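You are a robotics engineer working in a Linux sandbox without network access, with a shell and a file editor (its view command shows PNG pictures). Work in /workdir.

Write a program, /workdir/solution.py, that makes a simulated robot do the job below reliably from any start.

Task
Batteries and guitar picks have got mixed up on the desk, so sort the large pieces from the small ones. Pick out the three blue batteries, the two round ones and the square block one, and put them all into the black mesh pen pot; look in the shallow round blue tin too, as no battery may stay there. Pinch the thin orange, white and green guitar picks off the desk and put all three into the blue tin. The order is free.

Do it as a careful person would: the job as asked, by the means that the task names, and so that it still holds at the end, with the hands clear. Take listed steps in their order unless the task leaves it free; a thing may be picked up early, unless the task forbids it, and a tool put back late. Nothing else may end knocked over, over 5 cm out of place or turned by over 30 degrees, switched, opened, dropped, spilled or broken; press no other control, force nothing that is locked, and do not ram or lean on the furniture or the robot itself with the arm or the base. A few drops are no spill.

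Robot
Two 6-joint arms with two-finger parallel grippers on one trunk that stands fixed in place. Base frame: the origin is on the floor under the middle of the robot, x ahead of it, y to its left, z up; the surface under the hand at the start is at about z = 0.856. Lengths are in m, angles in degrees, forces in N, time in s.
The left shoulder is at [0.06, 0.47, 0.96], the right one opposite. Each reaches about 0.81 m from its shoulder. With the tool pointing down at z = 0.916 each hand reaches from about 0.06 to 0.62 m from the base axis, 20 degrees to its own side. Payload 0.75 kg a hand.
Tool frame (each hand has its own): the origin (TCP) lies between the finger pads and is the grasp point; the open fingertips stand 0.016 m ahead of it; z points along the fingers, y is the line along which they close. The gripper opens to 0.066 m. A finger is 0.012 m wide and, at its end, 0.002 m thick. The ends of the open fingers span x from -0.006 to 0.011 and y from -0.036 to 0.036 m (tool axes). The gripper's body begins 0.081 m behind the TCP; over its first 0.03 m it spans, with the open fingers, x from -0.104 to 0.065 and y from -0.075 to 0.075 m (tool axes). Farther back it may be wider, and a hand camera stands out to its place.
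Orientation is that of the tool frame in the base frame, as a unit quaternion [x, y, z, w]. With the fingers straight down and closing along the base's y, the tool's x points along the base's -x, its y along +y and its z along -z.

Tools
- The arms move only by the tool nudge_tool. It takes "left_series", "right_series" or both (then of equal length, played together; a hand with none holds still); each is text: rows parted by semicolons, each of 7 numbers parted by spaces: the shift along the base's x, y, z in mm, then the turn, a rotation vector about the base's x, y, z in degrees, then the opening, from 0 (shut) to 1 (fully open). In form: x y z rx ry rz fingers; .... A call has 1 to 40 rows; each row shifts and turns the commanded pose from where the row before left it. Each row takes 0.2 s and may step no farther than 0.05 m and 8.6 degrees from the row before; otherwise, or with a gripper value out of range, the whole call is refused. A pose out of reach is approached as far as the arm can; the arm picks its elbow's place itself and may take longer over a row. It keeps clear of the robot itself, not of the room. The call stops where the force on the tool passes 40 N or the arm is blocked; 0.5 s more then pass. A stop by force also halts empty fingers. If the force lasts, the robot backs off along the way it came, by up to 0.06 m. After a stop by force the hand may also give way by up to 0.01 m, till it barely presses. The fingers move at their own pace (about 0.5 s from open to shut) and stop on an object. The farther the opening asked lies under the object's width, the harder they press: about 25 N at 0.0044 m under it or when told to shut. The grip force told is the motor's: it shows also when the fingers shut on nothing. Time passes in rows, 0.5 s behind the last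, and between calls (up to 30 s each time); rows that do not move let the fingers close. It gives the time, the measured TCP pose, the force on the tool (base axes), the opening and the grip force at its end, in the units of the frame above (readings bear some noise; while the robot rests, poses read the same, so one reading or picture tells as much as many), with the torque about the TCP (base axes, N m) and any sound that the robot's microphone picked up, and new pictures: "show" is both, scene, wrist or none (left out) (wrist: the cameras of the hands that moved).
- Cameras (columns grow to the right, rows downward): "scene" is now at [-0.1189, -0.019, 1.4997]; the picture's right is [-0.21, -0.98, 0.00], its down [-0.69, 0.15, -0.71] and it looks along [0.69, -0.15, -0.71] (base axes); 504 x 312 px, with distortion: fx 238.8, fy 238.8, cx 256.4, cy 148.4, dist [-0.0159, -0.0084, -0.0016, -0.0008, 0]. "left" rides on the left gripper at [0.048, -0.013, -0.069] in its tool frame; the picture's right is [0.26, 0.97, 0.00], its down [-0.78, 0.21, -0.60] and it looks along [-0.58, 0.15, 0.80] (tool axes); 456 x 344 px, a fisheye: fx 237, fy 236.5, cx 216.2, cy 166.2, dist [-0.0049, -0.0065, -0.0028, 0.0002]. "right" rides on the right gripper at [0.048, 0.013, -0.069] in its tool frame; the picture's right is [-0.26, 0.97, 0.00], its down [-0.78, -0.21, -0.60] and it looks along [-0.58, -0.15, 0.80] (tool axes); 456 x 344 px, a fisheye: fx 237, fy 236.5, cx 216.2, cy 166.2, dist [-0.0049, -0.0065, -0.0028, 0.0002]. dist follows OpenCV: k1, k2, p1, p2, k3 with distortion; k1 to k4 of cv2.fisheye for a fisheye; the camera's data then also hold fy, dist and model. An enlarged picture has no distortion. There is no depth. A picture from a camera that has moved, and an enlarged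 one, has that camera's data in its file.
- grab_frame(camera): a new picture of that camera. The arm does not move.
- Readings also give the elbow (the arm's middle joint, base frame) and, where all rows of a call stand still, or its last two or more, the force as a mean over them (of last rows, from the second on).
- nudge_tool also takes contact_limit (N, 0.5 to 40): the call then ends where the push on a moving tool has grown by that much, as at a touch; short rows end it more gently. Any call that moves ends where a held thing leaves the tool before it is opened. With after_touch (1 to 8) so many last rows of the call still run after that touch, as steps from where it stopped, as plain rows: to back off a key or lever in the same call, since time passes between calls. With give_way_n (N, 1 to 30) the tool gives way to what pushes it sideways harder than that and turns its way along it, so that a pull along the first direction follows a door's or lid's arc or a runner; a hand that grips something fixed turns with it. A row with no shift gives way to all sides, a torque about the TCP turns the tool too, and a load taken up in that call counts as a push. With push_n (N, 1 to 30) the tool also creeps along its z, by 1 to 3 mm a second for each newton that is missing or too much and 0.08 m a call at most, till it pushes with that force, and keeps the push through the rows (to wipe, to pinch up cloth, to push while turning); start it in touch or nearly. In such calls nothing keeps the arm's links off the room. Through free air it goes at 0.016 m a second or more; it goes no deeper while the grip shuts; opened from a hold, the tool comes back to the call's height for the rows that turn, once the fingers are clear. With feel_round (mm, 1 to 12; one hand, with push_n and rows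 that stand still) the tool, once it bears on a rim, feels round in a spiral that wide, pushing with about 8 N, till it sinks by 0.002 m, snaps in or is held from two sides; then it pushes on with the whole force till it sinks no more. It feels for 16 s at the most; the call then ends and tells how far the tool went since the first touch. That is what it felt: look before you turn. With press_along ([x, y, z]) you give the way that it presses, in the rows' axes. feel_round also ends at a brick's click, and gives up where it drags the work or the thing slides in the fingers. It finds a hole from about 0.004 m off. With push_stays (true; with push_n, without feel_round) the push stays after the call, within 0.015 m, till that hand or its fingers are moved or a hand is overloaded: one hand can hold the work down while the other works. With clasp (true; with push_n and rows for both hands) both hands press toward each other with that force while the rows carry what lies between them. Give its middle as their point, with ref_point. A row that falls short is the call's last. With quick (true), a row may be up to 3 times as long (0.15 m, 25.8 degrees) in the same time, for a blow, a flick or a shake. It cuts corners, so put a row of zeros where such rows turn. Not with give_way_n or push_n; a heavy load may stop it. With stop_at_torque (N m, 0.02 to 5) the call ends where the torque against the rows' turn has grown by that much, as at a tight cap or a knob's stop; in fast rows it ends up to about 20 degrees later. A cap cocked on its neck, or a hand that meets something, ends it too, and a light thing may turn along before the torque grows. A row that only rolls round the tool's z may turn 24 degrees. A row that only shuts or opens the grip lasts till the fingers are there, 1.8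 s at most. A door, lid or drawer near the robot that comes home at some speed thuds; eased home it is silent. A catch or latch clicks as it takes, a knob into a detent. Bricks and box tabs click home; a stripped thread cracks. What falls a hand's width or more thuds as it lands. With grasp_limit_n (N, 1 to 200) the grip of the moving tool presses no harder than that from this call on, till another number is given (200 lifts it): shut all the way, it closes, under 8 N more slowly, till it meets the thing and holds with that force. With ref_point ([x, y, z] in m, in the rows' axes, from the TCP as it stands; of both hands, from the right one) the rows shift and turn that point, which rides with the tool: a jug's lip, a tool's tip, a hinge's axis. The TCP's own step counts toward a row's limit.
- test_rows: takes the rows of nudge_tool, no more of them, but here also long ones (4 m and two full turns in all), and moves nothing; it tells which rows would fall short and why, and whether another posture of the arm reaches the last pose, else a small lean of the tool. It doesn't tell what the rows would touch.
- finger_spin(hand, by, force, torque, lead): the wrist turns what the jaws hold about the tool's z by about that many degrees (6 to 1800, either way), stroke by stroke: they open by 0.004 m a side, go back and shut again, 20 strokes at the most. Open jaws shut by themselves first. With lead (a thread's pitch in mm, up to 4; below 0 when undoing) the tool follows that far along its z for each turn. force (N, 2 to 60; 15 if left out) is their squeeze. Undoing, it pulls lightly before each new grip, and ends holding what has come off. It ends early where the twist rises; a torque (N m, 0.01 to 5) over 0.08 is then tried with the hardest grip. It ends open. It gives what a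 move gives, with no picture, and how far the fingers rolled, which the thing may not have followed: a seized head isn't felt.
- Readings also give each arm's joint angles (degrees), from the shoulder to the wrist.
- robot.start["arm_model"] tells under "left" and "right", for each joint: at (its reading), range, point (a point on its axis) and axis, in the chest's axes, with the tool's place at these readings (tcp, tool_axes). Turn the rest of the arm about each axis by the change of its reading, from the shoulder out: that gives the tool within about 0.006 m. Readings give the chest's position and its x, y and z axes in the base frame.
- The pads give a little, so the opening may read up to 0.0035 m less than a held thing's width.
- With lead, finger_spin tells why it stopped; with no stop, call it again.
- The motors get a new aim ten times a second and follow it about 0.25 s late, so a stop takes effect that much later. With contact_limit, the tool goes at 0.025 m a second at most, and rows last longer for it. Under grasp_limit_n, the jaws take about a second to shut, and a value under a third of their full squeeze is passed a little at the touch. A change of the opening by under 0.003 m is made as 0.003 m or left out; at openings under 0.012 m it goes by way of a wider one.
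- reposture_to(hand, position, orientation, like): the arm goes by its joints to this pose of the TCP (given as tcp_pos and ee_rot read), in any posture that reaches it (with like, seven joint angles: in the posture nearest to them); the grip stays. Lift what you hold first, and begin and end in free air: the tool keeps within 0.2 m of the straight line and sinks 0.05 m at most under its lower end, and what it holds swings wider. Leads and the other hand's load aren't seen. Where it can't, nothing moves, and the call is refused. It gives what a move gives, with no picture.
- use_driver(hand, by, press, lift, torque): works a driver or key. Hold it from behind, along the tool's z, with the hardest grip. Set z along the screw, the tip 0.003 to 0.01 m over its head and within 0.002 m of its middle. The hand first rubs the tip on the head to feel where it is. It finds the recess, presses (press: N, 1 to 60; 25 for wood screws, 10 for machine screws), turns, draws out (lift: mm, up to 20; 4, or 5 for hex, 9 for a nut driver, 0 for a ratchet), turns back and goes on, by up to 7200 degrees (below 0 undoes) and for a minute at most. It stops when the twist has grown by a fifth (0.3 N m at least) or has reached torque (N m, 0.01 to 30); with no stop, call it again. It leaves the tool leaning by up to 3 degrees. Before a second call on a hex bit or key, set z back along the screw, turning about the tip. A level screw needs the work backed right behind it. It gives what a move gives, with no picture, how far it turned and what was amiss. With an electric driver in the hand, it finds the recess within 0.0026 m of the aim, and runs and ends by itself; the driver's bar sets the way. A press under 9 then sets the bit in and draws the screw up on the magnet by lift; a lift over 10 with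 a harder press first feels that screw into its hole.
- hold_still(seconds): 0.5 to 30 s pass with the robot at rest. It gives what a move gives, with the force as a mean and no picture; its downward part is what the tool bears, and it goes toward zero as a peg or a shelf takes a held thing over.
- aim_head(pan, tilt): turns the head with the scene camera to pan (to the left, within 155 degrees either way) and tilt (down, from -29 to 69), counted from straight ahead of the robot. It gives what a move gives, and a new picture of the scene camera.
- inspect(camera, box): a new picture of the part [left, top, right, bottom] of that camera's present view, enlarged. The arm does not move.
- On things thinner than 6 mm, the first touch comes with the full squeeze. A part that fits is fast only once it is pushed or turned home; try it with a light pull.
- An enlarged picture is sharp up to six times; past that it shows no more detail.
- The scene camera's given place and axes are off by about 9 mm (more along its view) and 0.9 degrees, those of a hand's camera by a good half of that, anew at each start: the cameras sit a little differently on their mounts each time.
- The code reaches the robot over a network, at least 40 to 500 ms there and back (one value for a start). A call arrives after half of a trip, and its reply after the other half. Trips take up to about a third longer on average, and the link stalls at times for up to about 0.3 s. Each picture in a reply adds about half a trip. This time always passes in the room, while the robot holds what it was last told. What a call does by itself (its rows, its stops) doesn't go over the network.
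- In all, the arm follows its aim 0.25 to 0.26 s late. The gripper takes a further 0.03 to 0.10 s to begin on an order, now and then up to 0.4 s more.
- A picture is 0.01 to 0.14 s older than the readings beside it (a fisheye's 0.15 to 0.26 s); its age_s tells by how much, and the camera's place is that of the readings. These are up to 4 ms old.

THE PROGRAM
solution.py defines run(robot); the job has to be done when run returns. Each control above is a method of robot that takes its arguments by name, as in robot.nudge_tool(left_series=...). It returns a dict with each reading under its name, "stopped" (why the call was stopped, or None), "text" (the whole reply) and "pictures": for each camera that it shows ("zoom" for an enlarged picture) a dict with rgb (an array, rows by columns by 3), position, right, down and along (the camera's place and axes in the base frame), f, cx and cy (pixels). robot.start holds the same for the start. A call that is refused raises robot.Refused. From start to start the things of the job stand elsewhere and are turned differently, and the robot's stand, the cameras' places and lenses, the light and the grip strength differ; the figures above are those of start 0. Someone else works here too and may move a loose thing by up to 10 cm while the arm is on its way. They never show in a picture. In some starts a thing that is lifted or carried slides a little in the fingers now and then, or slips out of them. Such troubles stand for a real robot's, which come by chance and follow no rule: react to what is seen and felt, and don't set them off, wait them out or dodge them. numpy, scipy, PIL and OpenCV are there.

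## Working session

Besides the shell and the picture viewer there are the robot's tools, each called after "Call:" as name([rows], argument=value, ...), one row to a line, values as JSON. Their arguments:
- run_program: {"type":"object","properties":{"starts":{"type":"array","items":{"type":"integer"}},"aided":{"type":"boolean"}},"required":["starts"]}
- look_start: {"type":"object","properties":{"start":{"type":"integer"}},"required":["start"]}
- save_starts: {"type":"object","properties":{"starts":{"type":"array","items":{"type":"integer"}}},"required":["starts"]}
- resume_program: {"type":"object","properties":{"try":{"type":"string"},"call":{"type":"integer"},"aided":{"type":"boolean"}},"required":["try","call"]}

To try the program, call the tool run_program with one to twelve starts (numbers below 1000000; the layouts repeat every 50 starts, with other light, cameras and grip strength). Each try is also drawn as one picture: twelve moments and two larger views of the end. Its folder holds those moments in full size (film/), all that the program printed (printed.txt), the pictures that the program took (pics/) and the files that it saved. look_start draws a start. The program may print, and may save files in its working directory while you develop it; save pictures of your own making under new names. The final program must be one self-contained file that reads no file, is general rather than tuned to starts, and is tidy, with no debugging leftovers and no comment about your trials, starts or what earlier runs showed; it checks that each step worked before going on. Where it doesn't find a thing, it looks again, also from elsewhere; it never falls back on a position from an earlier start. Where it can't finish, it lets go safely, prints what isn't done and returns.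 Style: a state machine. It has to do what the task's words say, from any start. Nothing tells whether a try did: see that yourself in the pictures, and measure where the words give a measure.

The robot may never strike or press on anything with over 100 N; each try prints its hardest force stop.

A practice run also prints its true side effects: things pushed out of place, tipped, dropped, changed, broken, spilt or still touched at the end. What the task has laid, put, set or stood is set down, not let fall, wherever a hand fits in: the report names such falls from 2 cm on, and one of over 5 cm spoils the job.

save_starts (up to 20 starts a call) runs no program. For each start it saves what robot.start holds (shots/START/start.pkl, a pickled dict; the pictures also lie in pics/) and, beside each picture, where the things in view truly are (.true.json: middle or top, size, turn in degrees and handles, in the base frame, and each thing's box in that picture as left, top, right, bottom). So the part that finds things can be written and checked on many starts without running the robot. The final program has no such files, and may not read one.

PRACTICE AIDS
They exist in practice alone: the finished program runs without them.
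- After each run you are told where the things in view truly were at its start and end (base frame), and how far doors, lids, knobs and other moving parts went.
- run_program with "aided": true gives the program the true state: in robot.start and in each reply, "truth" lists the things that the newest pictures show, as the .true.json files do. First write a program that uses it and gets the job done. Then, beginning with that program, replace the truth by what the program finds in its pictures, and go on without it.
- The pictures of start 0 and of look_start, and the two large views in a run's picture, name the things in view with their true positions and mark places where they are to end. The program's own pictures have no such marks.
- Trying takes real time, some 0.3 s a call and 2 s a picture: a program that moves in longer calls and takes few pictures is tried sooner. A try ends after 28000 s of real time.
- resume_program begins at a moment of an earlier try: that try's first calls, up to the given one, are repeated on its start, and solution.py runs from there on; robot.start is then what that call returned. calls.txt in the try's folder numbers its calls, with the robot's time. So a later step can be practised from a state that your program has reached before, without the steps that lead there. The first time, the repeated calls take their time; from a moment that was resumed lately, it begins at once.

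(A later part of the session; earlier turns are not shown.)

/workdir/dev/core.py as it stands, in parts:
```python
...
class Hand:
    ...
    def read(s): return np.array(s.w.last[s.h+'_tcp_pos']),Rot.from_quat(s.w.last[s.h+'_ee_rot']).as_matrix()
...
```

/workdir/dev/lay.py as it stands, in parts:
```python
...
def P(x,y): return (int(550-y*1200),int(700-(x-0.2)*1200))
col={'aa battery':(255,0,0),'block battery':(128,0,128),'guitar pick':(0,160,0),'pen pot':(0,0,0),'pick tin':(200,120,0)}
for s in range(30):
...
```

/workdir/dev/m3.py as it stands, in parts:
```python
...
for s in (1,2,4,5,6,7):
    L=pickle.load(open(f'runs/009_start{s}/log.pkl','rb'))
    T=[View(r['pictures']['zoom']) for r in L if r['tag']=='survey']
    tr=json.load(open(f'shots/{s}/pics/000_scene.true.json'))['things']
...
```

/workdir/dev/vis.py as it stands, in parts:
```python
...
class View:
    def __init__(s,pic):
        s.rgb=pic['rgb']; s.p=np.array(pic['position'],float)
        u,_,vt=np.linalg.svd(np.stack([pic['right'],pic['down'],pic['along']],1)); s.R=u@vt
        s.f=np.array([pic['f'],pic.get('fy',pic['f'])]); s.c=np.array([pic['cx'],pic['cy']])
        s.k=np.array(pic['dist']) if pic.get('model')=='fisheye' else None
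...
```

View /workdir/dev/t.png

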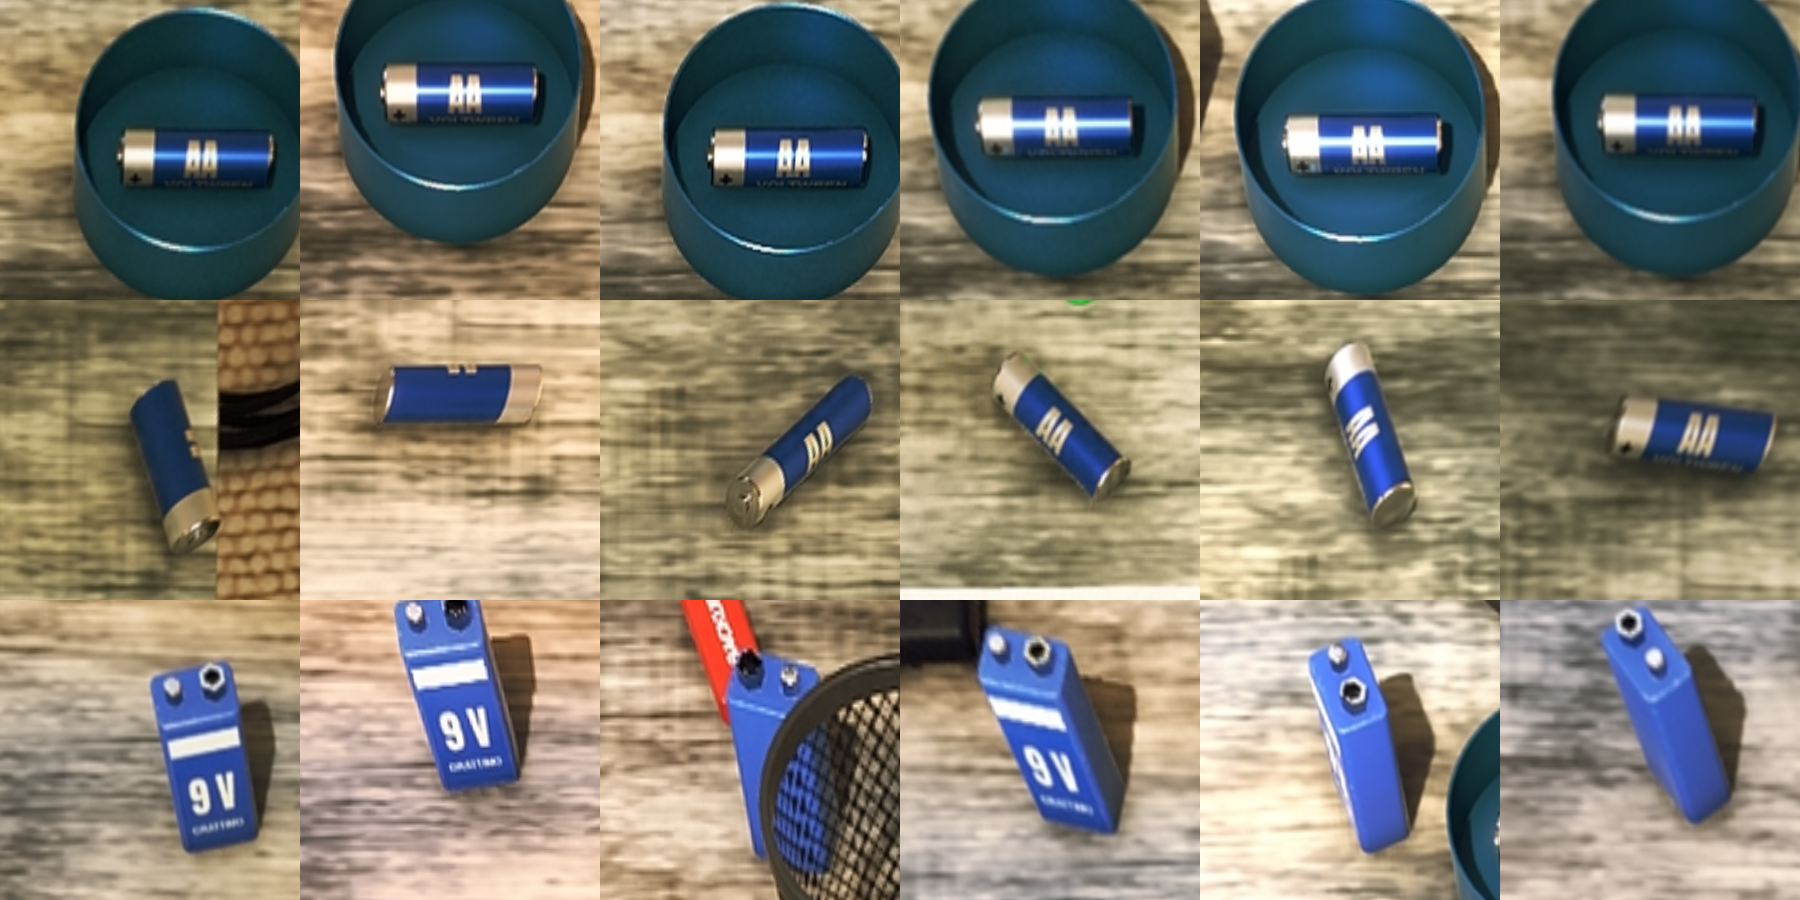

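```bash
mkdir -p /workdir/src && cd /workdir/src && cat > 1_base.py <<'E'
"""Sort the batteries into the pen pot and the guitar picks into the tin.

The head camera's enlarged pictures are merged into a map of the desk, and the things are found
on it by fitting their outlines. The arms' readings are too far off to pinch a pick, so each hand
finds its true pose by matching the desk's grain in its own camera against the map. A state
machine (class Job) fetches one thing after the other and checks every step.

Lengths are in metres and angles in radians. A hand's pose is the point between the ends of its
fingertips together with the tool's axes, both in the map's frame.
"""
import math
from dataclasses import dataclass, replace
from enum import Enum, auto
from itertools import product
from typing import Callable

import cv2
import numpy as np
from scipy.optimize import least_squares
from scipy.spatial.transform import Rotation

DEG = math.pi / 180
DESK = 0.856
UP = np.array([0.0, 0.0, 1.0])


# ---------------------------------------------------------------------------------------------
# Geometry and pictures

def rotation(vector):
    return cv2.Rodrigues(np.asarray(vector, float))[0]


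def rotation_vector(matrix):
    return Rotation.from_matrix(matrix).as_rotvec()


def angle_between(a, b):
    return math.acos(np.clip((np.trace(a @ b.T) - 1) / 2, -1, 1))


def distance(a, b):
    return float(np.linalg.norm(np.subtract(a, b)))


def blur(image, sigma):
    return cv2.GaussianBlur(image, (0, 0), sigma)


def sample(image, pixels, outside=np.nan):
    """The image's values at an array (rows, columns, 2) of pixel positions."""
    return cv2.remap(image, pixels.astype(np.float32), None, cv2.INTER_LINEAR, borderValue=(outside,) * 3)


class View:
    """A picture with its camera's pose and lens (pinhole, or fisheye where `bend` is given)."""

    def __init__(self, rgb, eye, axes, focal, centre, bend=None):
        self.rgb = rgb.astype(np.float32)
        self.eye, self.axes = np.array(eye, float), axes
        self.focal, self.centre, self.bend = np.array(focal), np.array(centre), bend
        self.clear = np.ones(rgb.shape[:2], bool)

    @classmethod
    def of(cls, picture):
        u, _, vt = np.linalg.svd(np.stack([picture["right"], picture["down"], picture["along"]], 1))
        bend = picture["dist"] if picture.get("model") == "fisheye" else None
        return cls(picture["rgb"], picture["position"], u @ vt, (picture["f"], picture.get("fy", picture["f"])),
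                   (picture["cx"], picture["cy"]), bend)

    def stretch(self, angle):
        square = angle * angle
        return 1 + square * np.polyval(self.bend[::-1], square)

    def project(self, points):
        ray = (points - self.eye) @ self.axes
        if self.bend is None:
            return ray[..., :2] / np.maximum(ray[..., 2:], 1e-6) * self.focal + self.centre
        side = np.hypot(ray[..., :1], ray[..., 1:2]) + 1e-12
        angle = np.minimum(np.arctan2(side, ray[..., 2:]), 1.5)
        return ray[..., :2] / side * angle * self.stretch(angle) * self.focal + self.centre

    def bearing(self, pixels):
        """Unit rays through pixels, in the camera's axes."""
        flat = (np.asarray(pixels, float) - self.centre) / self.focal
        radius = np.linalg.norm(flat, axis=-1, keepdims=True) + 1e-12
        angle = np.arctan(radius)
        if self.bend is not None:
            for _ in range(6):
                angle = radius / self.stretch(angle)
        return np.concatenate([flat / radius * np.sin(angle), np.cos(angle)], -1)

    def on_level(self, pixels, z=DESK):
        return meet_level(self.eye, self.bearing(pixels) @ self.axes.T, z)

    def silhouette(self, points, margin):
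        """Mask of the pixels that a convex body covers, grown by a margin in pixels."""
        mask = np.zeros(self.clear.shape, np.uint8)
        hull = cv2.convexHull(np.round(self.project(points)).astype(np.int32))
        cv2.fillConvexPoly(mask, hull, 1)
        cv2.polylines(mask, [hull], True, 1, 2 * margin + 1)
        return mask > 0


def meet_level(eye, rays, z=DESK):
    """Where rays from the eye meet a level plane below it."""
    return eye + rays * (z - eye[2]) / np.minimum(rays[..., 2:], -0.02)


class Grid:
    """A raster on the desk; its rows run with x and its columns with y."""

    def __init__(self, corner, shape, pitch):
        self.corner, self.shape, self.pitch = np.array(corner), shape, pitch

    def place(self, cells):
        xy = self.corner + np.asarray(cells, float)[..., ::-1] * self.pitch
        return np.concatenate([xy, np.full(xy.shape[:-1] + (1,), DESK)], -1)

    def points(self):
        return self.place(np.stack(np.meshgrid(np.arange(self.shape[1]), np.arange(self.shape[0])), -1))

    def view(self, rgb, eye):
        """A picture on this raster, as the view of a camera at the eye that looks straight down."""
        axes = np.array([[0.0, 1, 0], [1, 0, 0], [0, 0, -1]])
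        focal = (eye[2] - DESK) / self.pitch
        return View(rgb, eye, axes, (focal, focal), (eye[:2] - self.corner)[::-1] / self.pitch)


# ---------------------------------------------------------------------------------------------
# The map of the desk, and finding a hand's camera on it

def grain(gray, valid):
    """The fine pattern of a picture, freed from light and shadow."""
    weight = valid.astype(np.float32)

    def smooth(image, sigma):
        return blur(image * weight, sigma) / np.maximum(blur(weight, sigma), 1e-3)

    level = np.log(np.where(valid, gray, 0) + 20)
    detail = (smooth(level, 0.8) - smooth(level, 5)) * weight
    return detail / np.sqrt(smooth(detail ** 2, 10) + 0.012 ** 2)


def peak_offset(before, peak, after):
    return (before - after) / (2 * (before - 2 * peak + after) - 1e-9)


class DeskMap:
    """The desk from above at a millimetre a cell, as the head camera sees it."""

    GRID = Grid((0.26, -0.47), (560, 940), 0.001)
    POINTS = GRID.points()

    def __init__(self, robot):
        self.robot = robot
        self.tilt = np.eye(3)
        self.scene = View.of(robot.aim_head(pan=0, tilt=45)["pictures"]["scene"])
        self.tiles = self.view = self.grain = None

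    def photograph(self):
        corners = self.scene.project(np.array(list(product((0.28, 0.78), (-0.42, 0.40), (DESK,)))))
        low, high = corners.min(0), corners.max(0)
        size = (high - low) / (3, 2) + 10
        self.tiles = []
        for left, top in product(*(np.linspace(low[k], high[k] - size[k], 3 - k) for k in (0, 1))):
            box = [float(edge) for edge in (left, top, left + size[0], top + size[1])]
            self.tiles.append(View.of(self.robot.inspect(camera="scene", box=box)["pictures"]["zoom"]))
        self.merge()

    def merge(self):
        total, weights = 0, 0
        eye = self.tiles[0].eye
        for tile in self.tiles:
            pixels = tile.project(eye + (self.POINTS - eye) @ self.tilt)
            inset = np.minimum(pixels, np.array(tile.clear.shape[::-1]) - 1 - pixels).min(-1)
            weight = np.clip(inset - 1, 0, 40).astype(np.float32)
            total, weights = total + sample(tile.rgb, pixels, 0) * weight[..., None], weights + weight
        self.view = self.GRID.view(total / np.maximum(weights, 1e-6)[..., None], eye)
        self.view.clear = weights > 0
        self.grain = grain(self.view.rgb.mean(2), self.view.clear)

    def match(self, view, search, half, count, least):
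        """Pairs of a pixel of a hand's view and the place on the map that has the same grain."""
        centre = (view.eye[:2] + 0.05 * view.axes[:2, 2] - self.GRID.corner) / self.GRID.pitch
        (top, left), (bottom, right) = np.clip([centre - 300, centre + 300], 0, self.GRID.shape).astype(int)
        points = self.POINTS[top:bottom, left:right]
        pixels = view.project(points)
        gray = sample(np.where(view.clear, blur(view.rgb.mean(2), 0.6), np.nan), pixels)
        footprint = ((points - view.eye) ** 2).sum(2) / (view.eye[2] - DESK) / view.focal[0]
        valid = np.isfinite(gray) & (footprint < 0.0035)
        pattern = grain(gray, valid)
        valid &= self.view.clear[top:bottom, left:right]
        whole = cv2.erode(valid.astype(np.uint8), np.ones((2 * half + 1,) * 2, np.uint8), borderValue=0)
        cells = np.argwhere(whole[::10, ::10]) * 10
        seen, places = [], []
        for row, col in cells[np.linspace(0, len(cells) - 1, min(count, len(cells))).astype(int)]:
            patch = pattern[row - half:row + half + 1, col - half:col + half + 1]
            reach = half + search
            first_row, first_col = max(0, top + row - reach), max(0, left + col - reach)
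            window = self.grain[first_row:top + row + reach + 1, first_col:left + col + reach + 1]
            scores = cv2.matchTemplate(window, patch, cv2.TM_CCOEFF_NORMED)
            _, best, _, (u, v) = cv2.minMaxLoc(scores)
            if best > least and 0 < u < scores.shape[1] - 1 and 0 < v < scores.shape[0] - 1:
                seen.append(pixels[row, col])
                places.append((first_col + half + u + peak_offset(*scores[v, u - 1:u + 2]),
                               first_row + half + v + peak_offset(*scores[v - 1:v + 2, u])))
        return np.reshape(seen, (-1, 2)), self.GRID.place(np.reshape(places, (-1, 2)))

    @staticmethod
    def misfit(view, rays, places, change):
        """How far the rays land from their places once the view is turned and shifted."""
        axes = rotation(change[:3]) @ view.axes
        return (meet_level(view.eye + change[3:], rays @ axes.T) - places)[:, :2]

    def adjust(self, view, pixels, places, tolerance):
        """Move the view so that the pixels fall on their places; returns the errors left."""
        rays = view.bearing(pixels)

        def residuals(change):
            errors = self.misfit(view, rays, places, change).ravel() / tolerance
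            return np.concatenate([errors, change[:3] / 0.1, change[3:] / 0.03])

        change = least_squares(residuals, np.zeros(6), loss="cauchy", x_scale=[1, 1, 1, 0.1, 0.1, 0.1]).x
        errors = np.linalg.norm(self.misfit(view, rays, places, change), axis=1)
        view.axes, view.eye = rotation(change[:3]) @ view.axes, view.eye + change[3:]
        return errors

    def locate(self, view):
        """Correct the pose of a hand's view. Returns the matched pairs, or None if they are too few."""
        before = view.eye, view.axes
        pixels, places = self.match(view, search=45, half=18, count=120, least=0.35)
        if len(pixels) < 8:
            return None
        guess = view.on_level(pixels)
        agree = cv2.findHomography(guess[:, :2] * 1000, places[:, :2] * 1000, cv2.RANSAC, 3.0, maxIters=3000)[1]
        agree = agree.ravel() > 0
        self.adjust(view, pixels[agree], places[agree], 0.004)
        for search in (8, 4):
            pixels, places = self.match(view, search, half=12, count=250, least=0.45)
            good = self.adjust(view, pixels, places, 0.001) < 0.0015
            if good.sum() < 20 or good.mean() < 0.5:
                view.eye, view.axes = before
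                return None
        return pixels[good], places[good]

    def level(self, sightings):
        """Find the head camera's error in tilt from located hand views, as (view, pixels, places)."""
        eye = self.view.eye
        rays = [view.bearing(pixels) for view, pixels, _ in sightings]

        def residuals(x):
            tilt = rotation([x[0], x[1], 0])
            return 1000 * np.concatenate([
                self.misfit(view, ray, meet_level(eye, (places - eye) @ tilt.T), change).ravel()
                for (view, _, places), ray, change in zip(sightings, rays, x[2:].reshape(-1, 6))])

        x = least_squares(residuals, np.zeros(2 + 6 * len(rays)), loss="cauchy", f_scale=0.5, x_scale="jac").x
        self.tilt = rotation([x[0], x[1], 0]) @ self.tilt
        self.merge()


E
cat > 2_things.py <<'E'
# ---------------------------------------------------------------------------------------------
# The things of the job, and finding them in a view

@dataclass(frozen=True, eq=False)
class Shape:
    """One way that a thing can rest, in its own frame, which has its origin under its middle."""

    corners: np.ndarray      # of the convex part that bears the thing's colour
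    half: tuple              # it takes up this rectangle ...
    radius: float            # ... grown by this radius
    height: float
    yaws: int = 1            # steps of 15 degrees before it looks the same again
    grips: tuple = ()        # (direction to close along, width there, how much less it is liked)
    grip_height: float = 0.0


def ring(radius, count=32):
    angles = np.linspace(0, 2 * math.pi, count, endpoint=False)
    return radius * np.stack([np.cos(angles), np.sin(angles)], 1)


def prism(outline, height):
    return np.array([(x, y, z) for x, y in outline for z in (0, height)])


def cup_shape(radius, height):
    return Shape(prism(ring(radius), height), (0, 0), radius, height)


def cell_shape():
    """A round battery, known by its blue sleeve; its bare cap may be at either end."""
    sleeve = np.array([(x, y, z + 0.007) for y, z in ring(0.007, 16) for x in (-0.0185, 0.0185)])
    return Shape(sleeve, (0.024, 0), 0.007, 0.014, 12, ((90 * DEG, 0.014, 0),), 0.004)


def block_shape(length, width, height, grip_height):
    corners = prism(np.array(list(product((-0.5, 0.5), repeat=2))) * (length, width), height)
    grips = ((90 * DEG, width, 0), (0, length, 0.5 if length < 0.03 else 6))
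    return Shape(corners, (length / 2 - 0.001, width / 2 - 0.001), 0.002, height + 0.003, 12, grips, grip_height)


def pick_shape(face):
    """A pick on one face (1) or the other (-1); it is pinched between a side and the corner opposite."""
    radii = np.array([17.5, 13.9, 11.2, 9.8, 9.3, 9.4, 10.4, 12.3, 15.0, 15.3, 13.8, 12.3,
                      11.6, 12.0, 12.7, 13.1, 13.3, 12.8, 11.9, 11.0, 10.6, 11.0, 12.1, 14.7]) / 1000
    outline = ring(1, 24) * radii[:, None] * (1, face)
    grips = ((face * 65 * DEG, 0.0225, 0), (face * 122 * DEG, 0.026, 0.4), (0, 0.029, 1.5))
    return Shape(prism(outline, 0.0012), (0, 0), 0.015, 0.0012, 24, grips)


@dataclass(frozen=True, eq=False)
class Kind:
    name: str
    count: int
    shapes: tuple
    colour: Callable         # of red, green and blue: higher on the thing than around it ...
    step: float              # ... by about this much at the least
    even: float              # 1 where the colour is even all over the thing
    blob: tuple              # size and height of the patch that stands out most
    slack: float             # how far that patch may be off the thing's middle


def blueness(red, green, blue):
    return (blue - np.maximum(red, green)) / (blue + 25)


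def pick_kind(name, colour, step):
    return Kind(name + " pick", 1, (pick_shape(1), pick_shape(-1)), colour, step, 1, (0.004, 0), 0.006)


POT = Kind("pen pot", 1, (cup_shape(0.040, 0.098),), lambda r, g, b: -np.log(r + g + b + 40),
           0.3, 0, (0.016, 0), 0.024)
TIN = Kind("tin", 1, (cup_shape(0.040, 0.022),), lambda r, g, b: (g + b - 2 * r) / (g + b + 30),
           0.25, 0, (0.016, 0.011), 0.016)
CELL = Kind("round battery", 2, (cell_shape(),), blueness, 0.15, 0, (0.006, 0.007), 0.012)
BLOCK = Kind("block battery", 1, (block_shape(0.026, 0.017, 0.045, 0.028), block_shape(0.045, 0.026, 0.017, 0.005),
                                  block_shape(0.045, 0.017, 0.026, 0.008)), blueness, 0.15, 0, (0.008, 0.018), 0.016)
BATTERIES = (CELL, BLOCK)
PICKS = (pick_kind("orange", lambda r, g, b: 0.7 * r + 0.3 * g - b, 35),
         pick_kind("green", lambda r, g, b: g - (r + b) / 2, 45),
         pick_kind("white", lambda r, g, b: b - np.maximum(b - r - 15, 0), 16))
TIN_FLOOR = DESK + 0.004


@dataclass(frozen=True, eq=False)
class Thing:
    kind: Kind
    shape: Shape
    place: np.ndarray        # under its middle
    yaw: float = 0.0
    score: float = 0.0

    def corners(self):
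        return self.shape.corners @ rotation(UP * self.yaw).T + self.place

    def apart(self, other):
        return distance(self.place[:2], other.place[:2])


class Finder:
    """Fits things of one kind to a view by the step in colour along their outline."""

    SEEDS = Grid((0.27, -0.45), (235, 440), 0.002)
    SEED_POINTS = SEEDS.points()

    def __init__(self, view, kind, hidden=(), tin=None):
        self.view, self.kind, self.tin = view, kind, tin
        self.image = blur(kind.colour(*cv2.split(view.rgb)), 0.6)
        self.image[~view.clear] = np.nan
        for thing in hidden:
            self.image[view.silhouette(thing.corners(), 1)] = np.nan

    def probes(self, thing):
        """Pixels on three rings (well inside, inside and outside the outline), and pixels per metre."""
        hull = cv2.convexHull(self.view.project(thing.corners()).astype(np.float32))[:, 0]
        sides = np.roll(hull, -1, 0) - hull
        lengths = np.hypot(*sides.T) + 1e-6
        ends = np.cumsum(lengths)
        stops = (np.arange(48) + 0.5) / 48 * ends[-1]
        side = np.searchsorted(ends, stops)
        along = sides[side] / lengths[side, None]
        edge = hull[side] + along * (stops - ends[side] + lengths[side])[:, None]
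        depth = self.view.eye - thing.place
        scale = self.view.focal[0] / (abs(depth[2]) if self.view.bend is None else np.linalg.norm(depth))
        outward = along[:, ::-1] * (1, -1) * max(1.4, 0.0012 * scale)
        return np.concatenate([edge - 2.5 * outward, edge - outward, edge + outward]), scale

    def rate(self, probes):
        """For each row of probes: near 1 on the thing, near 0 elsewhere or where most of it is hidden."""
        deep, inside, outside = np.split(sample(self.image, probes) / self.kind.step, 3, axis=1)
        marks = np.tanh(inside - outside) - self.kind.even * np.tanh(np.abs(inside - deep))
        return np.nansum(marks, 1) / np.maximum(np.isfinite(marks).sum(1), 20)

    def moved(self, thing, xy, yaw):
        in_tin = self.tin is not None and distance(xy, self.tin.place[:2]) < 0.036
        return replace(thing, place=np.append(xy, TIN_FLOOR if in_tin else DESK), yaw=yaw)

    def rated(self, thing):
        return replace(thing, score=float(self.rate(self.probes(thing)[0][None])[0]))

    def slide(self, thing, slack):
        """The best place within the slack, without turning the thing."""
        probes, scale = self.probes(thing)
        steps = np.arange(-slack, slack + 1e-6, 0.002) * scale
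        shifts = np.stack(np.meshgrid(steps, steps), -1).reshape(-1, 1, 2)
        scores = self.rate(probes + shifts)
        middle = thing.place + UP * thing.shape.height / 2
        place = self.view.on_level(self.view.project(middle) + shifts[scores.argmax(), 0], middle[2])
        return replace(self.moved(thing, place[:2], thing.yaw), score=scores.max())

    def polish(self, thing):
        best = self.rated(thing)
        moves = np.concatenate([np.eye(3), -np.eye(3)]) * (1, 1, 60)
        for step in (0.002, 0.001, 0.0005, 0.00025):
            for _ in range(6):
                tries = (self.moved(best, best.place[:2] + move[:2], best.yaw + move[2])
                         for move in moves * step if best.shape.yaws > 1 or not move[2])
                better = max(map(self.rated, tries), key=lambda t: t.score)
                if better.score <= best.score:
                    break
                best = better
        return best

    def refit(self, thing):
        """The thing again, where it can have moved only a little."""
        return max(self.polish(thing), self.polish(self.slide(thing, 0.008)), key=lambda t: t.score)

    def fits_at(self, xy):
        """For each shape of the kind, the best fit about a place."""
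        fits = []
        for shape in self.kind.shapes:
            start = Thing(self.kind, shape, np.append(xy, DESK))
            tries = [self.slide(self.moved(start, xy, k * 15 * DEG), self.kind.slack) for k in range(shape.yaws)]
            fits.append(self.polish(max(tries, key=lambda t: t.score)))
        return fits

    def seeds(self, count, near=None):
        """Places where the kind's colour stands out most, if wanted only near a thing."""
        points = self.SEED_POINTS
        plan = sample(self.image, self.view.project(points))
        valid = np.isfinite(plan)
        if self.view.bend is not None:
            valid &= np.linalg.norm(points - self.view.eye, axis=2) < 3 * (self.view.eye[2] - DESK)
        if not valid.any():
            return []
        plan = np.where(valid, plan, np.median(plan[valid]))
        size, height = self.kind.blob
        sigma = size / self.SEEDS.pitch
        mean = blur(plan, sigma)
        spread = np.sqrt(np.maximum(blur(plan ** 2, sigma) - mean ** 2, 0))
        stands_out = mean - 2 * self.kind.even * spread - 0.4 * blur(plan, 3 * sigma)
        peaks = valid & (stands_out == cv2.dilate(stands_out, np.ones((int(4 * sigma) | 1,) * 2)))
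        if near is not None:
            peaks &= np.linalg.norm(points - near.place, axis=2) < 0.16
        best = points[peaks][np.argsort(-stands_out[peaks])[:count]]
        return meet_level(self.view.eye, best - self.view.eye, DESK + height)[:, :2]

    def search(self, near=None):
        """Fits of the kind all over the view, the best first."""
        fits = [fit for xy in self.seeds(8 if self.kind.even else 5, near) for fit in self.fits_at(xy)]
        return sorted(fits, key=lambda t: -t.score)


E
cd /workdir && cat > dev/d1.py <<'E'
import sys,pickle,json,time
exec(open('src/1_base.py').read()+open('src/2_things.py').read())
np.set_printoptions(precision=1,suppress=True,linewidth=200)
ims=[]
for s in (1,2,4,5,6,7):
    L=pickle.load(open(f'runs/009_start{s}/log.pkl','rb'))
    D=DeskMap.__new__(DeskMap); D.tilt=np.eye(3); D.tiles=[View.of(r['pictures']['zoom']) for r in L if r['tag']=='survey']
    t=time.time(); D.merge(); print('start',s,'merge %.2f'%(time.time()-t))
    im=D.view.rgb.astype(np.uint8).copy(); best={}
    for k in (POT,TIN,CELL,BLOCK)+PICKS:
        t=time.time(); F=Finder(D.view,k,[best[POT]] if k is not POT else [],best.get(TIN)); fits=F.search(); best[k]=fits[0]
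        out=[]
        for f in fits:
            if all(f.apart(g)>0.02 for g in out): out.append(f)
        print('  %-14s %.2fs'%(k.name,time.time()-t),' | '.join('%.2f (%.0f,%.0f) s%d'%(f.score,*f.place[:2]*1000,k.shapes.index(f.shape)) for f in out[:4]))
        for f in out[:k.count]: cv2.polylines(im,[cv2.convexHull(np.round(D.view.project(f.corners())*16).astype(np.int32))],True,(255,0,255),1,cv2.LINE_AA,4)
    ims.append(im[::-1,::-1,::-1][60:])
cv2.imwrite('dev/t.png',np.vstack([np.hstack(ims[i:i+2]) for i in (0,2,4)]))
E
python dev/d1.py
```

```text
start 1 merge 0.30
  pen pot        0.03s 0.41 (669,225) s0 | 0.33 (603,222) s0 | 0.31 (689,305) s0 | 0.31 (672,411) s0
  tin            0.03s 0.88 (427,-64) s0 | 0.26 (710,4) s0 | 0.12 (503,116) s0 | 0.09 (427,-367) s0
  round battery  0.05s 0.91 (430,-385) s0 | 0.82 (629,-90) s0 | 0.71 (428,-70) s0 | 0.65 (481,114) s0
  block battery  0.19s 0.99 (487,110) s1 | 0.55 (590,193) s2 | 0.50 (416,-86) s0 | 0.50 (437,-86) s2
  orange pick    0.15s 0.45 (528,13) s1 | 0.30 (606,-20) s1 | 0.29 (710,-417) s1 | 0.28 (593,38) s0
  green pick     0.15s 0.47 (507,-136) s1 | 0.15 (712,23) s0 | 0.10 (680,-13) s1 | 0.10 (676,48) s1
  white pick     0.15s 0.48 (398,-266) s1 | 0.37 (302,238) s0 | 0.36 (397,324) s0 | 0.34 (303,323) s0
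start 2 merge 0.30
  pen pot        0.03s 0.73 (575,-2) s0 | 0.45 (686,292) s0 | 0.35 (607,-395) s0 | 0.34 (702,412) s0
  tin            0.03s 0.96 (448,-3) s0 | 0.18 (420,-312) s0 | 0.17 (629,294) s0 | 0.12 (518,181) s0
  round battery  0.06s 1.00 (438,-296) s0 | 0.74 (449,-8) s0 | 0.61 (563,196) s0 | 0.60 (532,178) s0
  block battery  0.18s 1.00 (523,181) s0 | 0.50 (444,-25) s0 | 0.46 (422,-15) s1 | 0.45 (427,-298) s1
  orange pick    0.15s 0.70 (438,186) s1 | 0.32 (710,-363) s1 | 0.27 (667,189) s1 | 0.26 (675,-363) s0
  green pick     0.15s 0.56 (495,-86) s1 | 0.37 (439,187) s1 | 0.12 (706,116) s1 | 0.09 (627,105) s1
  white pick     0.15s 0.67 (358,-55) s1 | 0.42 (412,386) s1 | 0.37 (316,324) s0 | 0.35 (316,301) s1
start 4 merge 0.28
  pen pot        0.03s 0.46 (673,226) s0 | 0.37 (670,411) s0 | 0.36 (600,232) s0 | 0.36 (687,309) s0
  tin            0.02s 0.95 (427,-62) s0 | 0.23 (715,42) s0 | 0.22 (591,95) s0 | 0.11 (631,-79) s0
  round battery  0.05s 0.95 (625,-88) s0 | 0.78 (582,105) s0 | 0.76 (428,-68) s0 | 0.74 (450,-302) s0
  block battery  0.18s 0.93 (588,109) s0 | 0.53 (622,-89) s0 | 0.46 (440,-84) s2 | 0.45 (411,-84) s0
  orange pick    0.15s 0.68 (450,168) s1 | 0.35 (687,-7) s0 | 0.32 (611,-18) s1 | 0.31 (710,-426) s1
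  green pick     0.16s 0.58 (528,-141) s1 | 0.40 (451,169) s1 | 0.12 (687,-7) s0 | 0.11 (679,55) s1
  white pick     0.15s 0.76 (346,-243) s1 | 0.42 (389,330) s1 | 0.36 (460,115) s0 | 0.36 (294,247) s0
start 5 merge 0.29
  pen pot        0.03s 0.69 (565,50) s0 | 0.48 (685,338) s0 | 0.27 (662,421) s0 | 0.26 (601,-370) s0
  tin            0.03s 0.94 (437,48) s0 | 0.22 (529,297) s0 | 0.15 (615,346) s0 | 0.12 (334,-103) s0
  round battery  0.05s 0.99 (353,-84) s0 | 0.72 (438,43) s0 | 0.69 (537,266) s0 | 0.61 (557,291) s0
  block battery  0.17s 0.99 (530,272) s0 | 0.49 (436,25) s0 | 0.42 (346,-74) s1 | 0.40 (410,40) s1
  orange pick    0.15s 0.68 (341,125) s1 | 0.25 (654,242) s0 | 0.15 (666,-463) s0 | 0.14 (666,-412) s1
  green pick     0.16s 0.59 (415,-97) s1 | 0.36 (341,125) s1 | 0.11 (688,169) s1 | 0.10 (614,159) s1
  white pick     0.16s 0.77 (329,-164) s1 | 0.38 (470,224) s0 | 0.36 (302,350) s0 | 0.29 (389,-262) s1
start 6 merge 0.28
  pen pot        0.03s 0.63 (559,47) s0 | 0.45 (682,338) s0 | 0.41 (640,349) s0 | 0.32 (657,421) s0
  tin            0.03s 0.94 (431,46) s0 | 0.14 (346,-257) s0 | 0.13 (609,345) s0 | 0.07 (564,-157) s0
  round battery  0.05s 0.87 (509,-164) s0 | 0.77 (432,40) s0 | 0.75 (456,113) s0 | 0.40 (477,48) s0
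  block battery  0.17s 0.97 (452,114) s0 | 0.49 (430,23) s0 | 0.47 (453,29) s1 | 0.45 (586,327) s1
  orange pick    0.15s 0.76 (326,139) s1 | 0.27 (642,233) s1 | 0.18 (665,-456) s1 | 0.15 (664,-392) s1
  green pick     0.15s 0.66 (326,139) s1 | 0.52 (590,-141) s1 | 0.12 (683,168) s1 | 0.11 (609,157) s1
  white pick     0.16s 0.84 (436,-90) s1 | 0.46 (299,356) s1 | 0.43 (465,222) s0 | 0.36 (298,207) s0
start 7 merge 0.31
  pen pot        0.03s 0.36 (611,287) s0 | 0.35 (694,282) s0 | 0.30 (494,-468) s0 | 0.27 (672,440) s0
  tin            0.03s 0.93 (438,-9) s0 | 0.10 (491,-309) s0 | 0.09 (481,196) s0 | 0.09 (616,-44) s0
  round battery  0.05s 0.95 (498,-315) s0 | 0.94 (636,-36) s0 | 0.71 (438,-15) s0 | 0.62 (456,200) s0
  block battery  0.17s 0.94 (451,202) s0 | 0.48 (434,-32) s0 | 0.47 (637,-39) s0 | 0.42 (613,-29) s2
  orange pick    0.15s 0.70 (359,-20) s1 | 0.28 (710,-372) s1 | 0.27 (651,176) s1 | 0.22 (653,-372) s1
  green pick     0.16s 0.54 (512,-151) s1 | 0.11 (701,46) s0 | 0.10 (697,110) s1 | 0.09 (625,36) s0
  white pick     0.16s 0.66 (335,-154) s1 | 0.49 (406,392) s0 | 0.40 (476,172) s0 | 0.38 (309,325) s1
```

```bash
cd /workdir && cat > dev/d2.py <<'E'
import sys,pickle,json,time
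exec(open('src/1_base.py').read()+open('src/2_things.py').read())
np.set_printoptions(precision=0,suppress=True,linewidth=200)
for s in (1,2,4,5,6,7):
    L=pickle.load(open(f'runs/009_start{s}/log.pkl','rb'))
    D=DeskMap.__new__(DeskMap); D.tilt=np.eye(3); D.tiles=[View.of(r['pictures']['zoom']) for r in L if r['tag']=='survey']; D.merge()
    V=D.view; out=[]
    tin=Finder(V,TIN).search()[0]; m=V.silhouette(tin.corners(),0); px=V.rgb[m]; out.append(('tin',np.percentile(px,50,axis=0),px[np.argsort(px[:,2]-px[:,1])[int(len(px)*0.8)]]))
    fits=[]
    for f in Finder(V,CELL).search():
        if f.score>0.6 and all(f.apart(g)>0.04 for g in fits):
            fits.append(f); px=V.rgb[V.silhouette(f.corners(),0)]; px=px[np.argsort(px[:,2]-px[:,0])[len(px)//2:]]; out.append((f.place[:2]*1000,np.median(px,0)))
    print(s,out,'kb',np.median(V.rgb[380:420,800:900].reshape(-1,3),0))
E
python dev/d2.py | sed 's/array//g; s/, dtype=float32//g'
```

```text
1 [('tin', ([22., 55., 60.]), ([17., 54., 63.])), (([ 430., -385.]), ([25., 46., 74.])), (([629., -90.]), ([ 35.,  50., 118.])), (([431., -71.]), ([28., 52., 96.])), (([481., 114.]), ([ 48.,  71., 155.]))] kb [24. 18. 28.]
2 [('tin', ([29., 62., 74.]), ([32., 61., 81.])), (([ 438., -296.]), ([ 33.,  58., 113.])), (([648., -28.]), ([ 48.,  58., 137.])), (([563., 196.]), ([ 90., 120., 204.]))] kb [39. 31. 32.]
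4 [('tin', ([24., 60., 73.]), ([28., 67., 86.])), (([625., -88.]), ([ 49.,  74., 209.])), (([582., 105.]), ([ 54.,  72., 133.])), (([431., -68.]), ([ 34.,  61., 128.])), (([ 450., -302.]), ([33., 54., 92.])), (([627., 115.]), ([ 71., 106., 211.]))] kb [28. 22. 34.]
5 [('tin', ([28., 64., 79.]), ([20., 63., 87.])), (([353., -84.]), ([ 32.,  57., 112.])), (([637.,  24.]), ([ 40.,  54., 117.])), (([537., 266.]), ([ 57.,  79., 174.]))] kb [24. 19. 30.]
6 [('tin', ([35., 76., 98.]), ([ 35.,  83., 118.])), (([ 509., -164.]), ([ 44.,  72., 161.])), (([632.,  21.]), ([ 47.,  64., 145.])), (([436.,  41.]), ([ 46.,  74., 157.])), (([456., 113.]), ([ 74., 105., 225.]))] kb [31. 25. 38.]
7 [('tin', ([23., 60., 73.]), ([21., 68., 88.])), (([ 498., -315.]), ([ 32.,  54., 101.])), (([636., -36.]), ([ 45.,  69., 198.])), (([442., -15.]), ([ 34.,  62., 137.])), (([456., 200.]), ([ 61.,  88., 189.]))] kb [35. 31. 34.]
```

```bash
cd /workdir && python - <<'E'
import re
p='src/2_things.py'; s=open(p).read()
s=s.replace('''    return (blue - np.maximum(red, green)) / (blue + 25)
''','''    """High on the batteries' blue, but not on the tin's, which is greener."""
    return np.maximum(blue - np.maximum(red, green) - 0.5 * np.abs(green - red), 0) / (blue + 25)
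''')
s=s.replace("blueness, 0.15,","blueness, 0.12,")
s=s.replace("marks = np.tanh(inside - outside) - self.kind.even * np.tanh(np.abs(inside - deep))","marks = np.tanh(inside - outside - 1.5 * self.kind.even * np.abs(inside - deep))")
s=s.replace("- 0.4 * blur(plan, 3 * sigma)","- (1 - 0.6 * self.kind.even) * blur(plan, 3 * sigma)")
s=s.replace("self.seeds(8 if self.kind.even else 5, near)","self.seeds(8, near)")
s=s.replace("lambda r, g, b: g - (r + b) / 2, 45","lambda r, g, b: g - np.maximum(r, b), 40")
open(p,'w').write(s)
E
python dev/d1.py | cut -c1-110
```

```text
start 1 merge 0.30
  pen pot        0.04s 0.56 (554,-67) s0 | 0.44 (676,224) s0 | 0.35 (428,-65) s0 | 0.34 (439,-444) s0
  tin            0.03s 0.88 (427,-64) s0 | 0.28 (710,4) s0 | 0.18 (574,87) s0 | 0.17 (602,225) s0
  round battery  0.07s 0.71 (666,-131) s0 | 0.71 (428,-70) s0 | 0.63 (482,115) s0 | 0.54 (506,118) s0
  block battery  0.26s 0.86 (487,110) s1 | 0.63 (660,-121) s1 | 0.48 (625,-116) s0 | 0.28 (414,-74) s1
  orange pick    0.14s 0.90 (528,13) s1 | 0.30 (710,-417) s1 | 0.29 (593,38) s0 | 0.27 (658,-417) s0
  green pick     0.14s 0.97 (507,-136) s1 | 0.16 (663,-396) s1 | 0.13 (518,-396) s0 | 0.13 (469,-46) s1
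  white pick     0.13s 1.00 (399,-266) s1 | 0.43 (301,237) s0 | 0.39 (396,323) s0 | 0.36 (301,325) s0
start 2 merge 0.27
  pen pot        0.04s 0.73 (575,-3) s0 | 0.44 (686,292) s0 | 0.39 (617,290) s0 | 0.37 (490,-392) s0
  tin            0.03s 0.96 (448,-3) s0 | 0.27 (599,153) s0 | 0.22 (510,-455) s0 | 0.18 (420,-312) s0
  round battery  0.08s 0.85 (449,-8) s0 | 0.77 (439,-295) s0 | 0.55 (560,197) s0 | 0.53 (520,175) s0
  block battery  0.26s 0.90 (538,186) s1 | 0.53 (510,179) s1 | 0.50 (693,-61) s1 | 0.32 (432,-12) s2
  orange pick    0.13s 0.95 (438,186) s1 | 0.34 (708,-363) s1 | 0.30 (667,188) s0 | 0.26 (675,-362) s0
  green pick     0.14s 0.99 (496,-86) s1 | 0.51 (358,-55) s1 | 0.23 (487,23) s1 | 0.19 (477,-363) s0
  white pick     0.14s 1.00 (358,-55) s1 | 0.45 (314,355) s0 | 0.44 (412,386) s1 | 0.43 (316,325) s1
start 4 merge 0.27
  pen pot        0.04s 0.84 (490,61) s0 | 0.46 (673,226) s0 | 0.41 (591,411) s0 | 0.36 (600,232) s0
  tin            0.03s 0.95 (427,-62) s0 | 0.23 (715,42) s0 | 0.17 (668,-363) s0 | 0.13 (356,-363) s0
  round battery  0.07s 0.85 (428,-68) s0 | 0.82 (623,-88) s0 | 0.64 (620,109) s0 | 0.58 (447,-297) s0
  block battery  0.27s 0.81 (607,102) s2 | 0.49 (681,-140) s2 | 0.47 (633,-91) s2 | 0.44 (677,-93) s0
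  orange pick    0.14s 0.97 (451,169) s1 | 0.36 (688,-7) s0 | 0.32 (710,-426) s1 | 0.29 (604,-19) s1
  green pick     0.14s 0.98 (529,-141) s1 | 0.29 (346,-243) s1 | 0.17 (684,-405) s0 | 0.15 (523,-405) s0
  white pick     0.14s 1.00 (346,-243) s1 | 0.46 (392,329) s0 | 0.38 (294,247) s1 | 0.37 (294,337) s1
start 5 merge 0.26
  pen pot        0.04s 0.81 (554,49) s0 | 0.48 (685,338) s0 | 0.35 (433,45) s0 | 0.35 (610,333) s0
  tin            0.03s 0.37 (456,50) s0 | 0.22 (529,297) s0 | 0.17 (596,206) s0 | 0.13 (368,-253) s0
  round battery  0.07s 0.84 (438,43) s0 | 0.71 (353,-84) s0 | 0.56 (537,273) s0 | 0.51 (557,291) s0
  block battery  0.25s 0.71 (530,272) s0 | 0.47 (683,-29) s0 | 0.32 (422,38) s2 | 0.29 (335,-83) s2
  orange pick    0.14s 0.99 (341,125) s1 | 0.28 (653,242) s1 | 0.14 (667,-463) s0 | 0.13 (666,-412) s1
  green pick     0.14s 0.99 (415,-97) s1 | 0.22 (329,-164) s1 | 0.18 (707,-292) s1 | 0.16 (585,314) s0
  white pick     0.14s 1.00 (329,-163) s1 | 0.39 (301,349) s0 | 0.38 (470,223) s0 | 0.30 (389,-262) s1
start 6 merge 0.26
  pen pot        0.03s 0.63 (559,47) s0 | 0.45 (665,344) s0 | 0.34 (602,341) s0 | 0.31 (424,42) s0
  tin            0.03s 0.94 (432,46) s0 | 0.23 (582,202) s0 | 0.14 (346,-257) s0 | 0.13 (609,345) s0
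  round battery  0.07s 0.87 (432,40) s0 | 0.75 (457,113) s0 | 0.69 (506,-165) s0 | 0.50 (685,-28) s0
  block battery  0.24s 0.89 (461,115) s2 | 0.49 (680,-29) s0 | 0.39 (417,36) s2 | 0.37 (437,46) s0
  orange pick    0.14s 0.99 (326,139) s1 | 0.30 (642,234) s1 | 0.17 (665,-456) s1 | 0.14 (664,-391) s1
  green pick     0.14s 0.99 (589,-140) s1 | 0.25 (526,-180) s1 | 0.22 (435,-91) s1 | 0.21 (695,-296) s0
  white pick     0.14s 0.99 (436,-90) s1 | 0.52 (296,209) s0 | 0.46 (296,352) s0 | 0.36 (410,247) s0
start 7 merge 0.26
  pen pot        0.04s 0.80 (491,116) s0 | 0.39 (675,281) s0 | 0.35 (620,280) s0 | 0.30 (494,-468) s0
  tin            0.03s 0.93 (438,-9) s0 | 0.31 (478,183) s0 | 0.16 (674,-310) s0 | 0.12 (622,292) s0
  round battery  0.07s 0.84 (438,-15) s0 | 0.83 (636,-35) s0 | 0.74 (498,-315) s0 | 0.62 (457,200) s0
  block battery  0.25s 0.93 (452,202) s0 | 0.49 (684,-87) s0 | 0.49 (645,-40) s2 | 0.33 (636,-18) s1
  orange pick    0.13s 0.99 (359,-20) s1 | 0.30 (710,-371) s1 | 0.27 (651,177) s1 | 0.22 (655,-372) s1
  green pick     0.15s 0.97 (512,-151) s1 | 0.30 (480,236) s0 | 0.17 (335,-154) s1 | 0.16 (516,-350) s1
  white pick     0.14s 1.00 (335,-154) s1 | 0.59 (406,392) s0 | 0.43 (308,327) s1 | 0.42 (476,172) s0
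```

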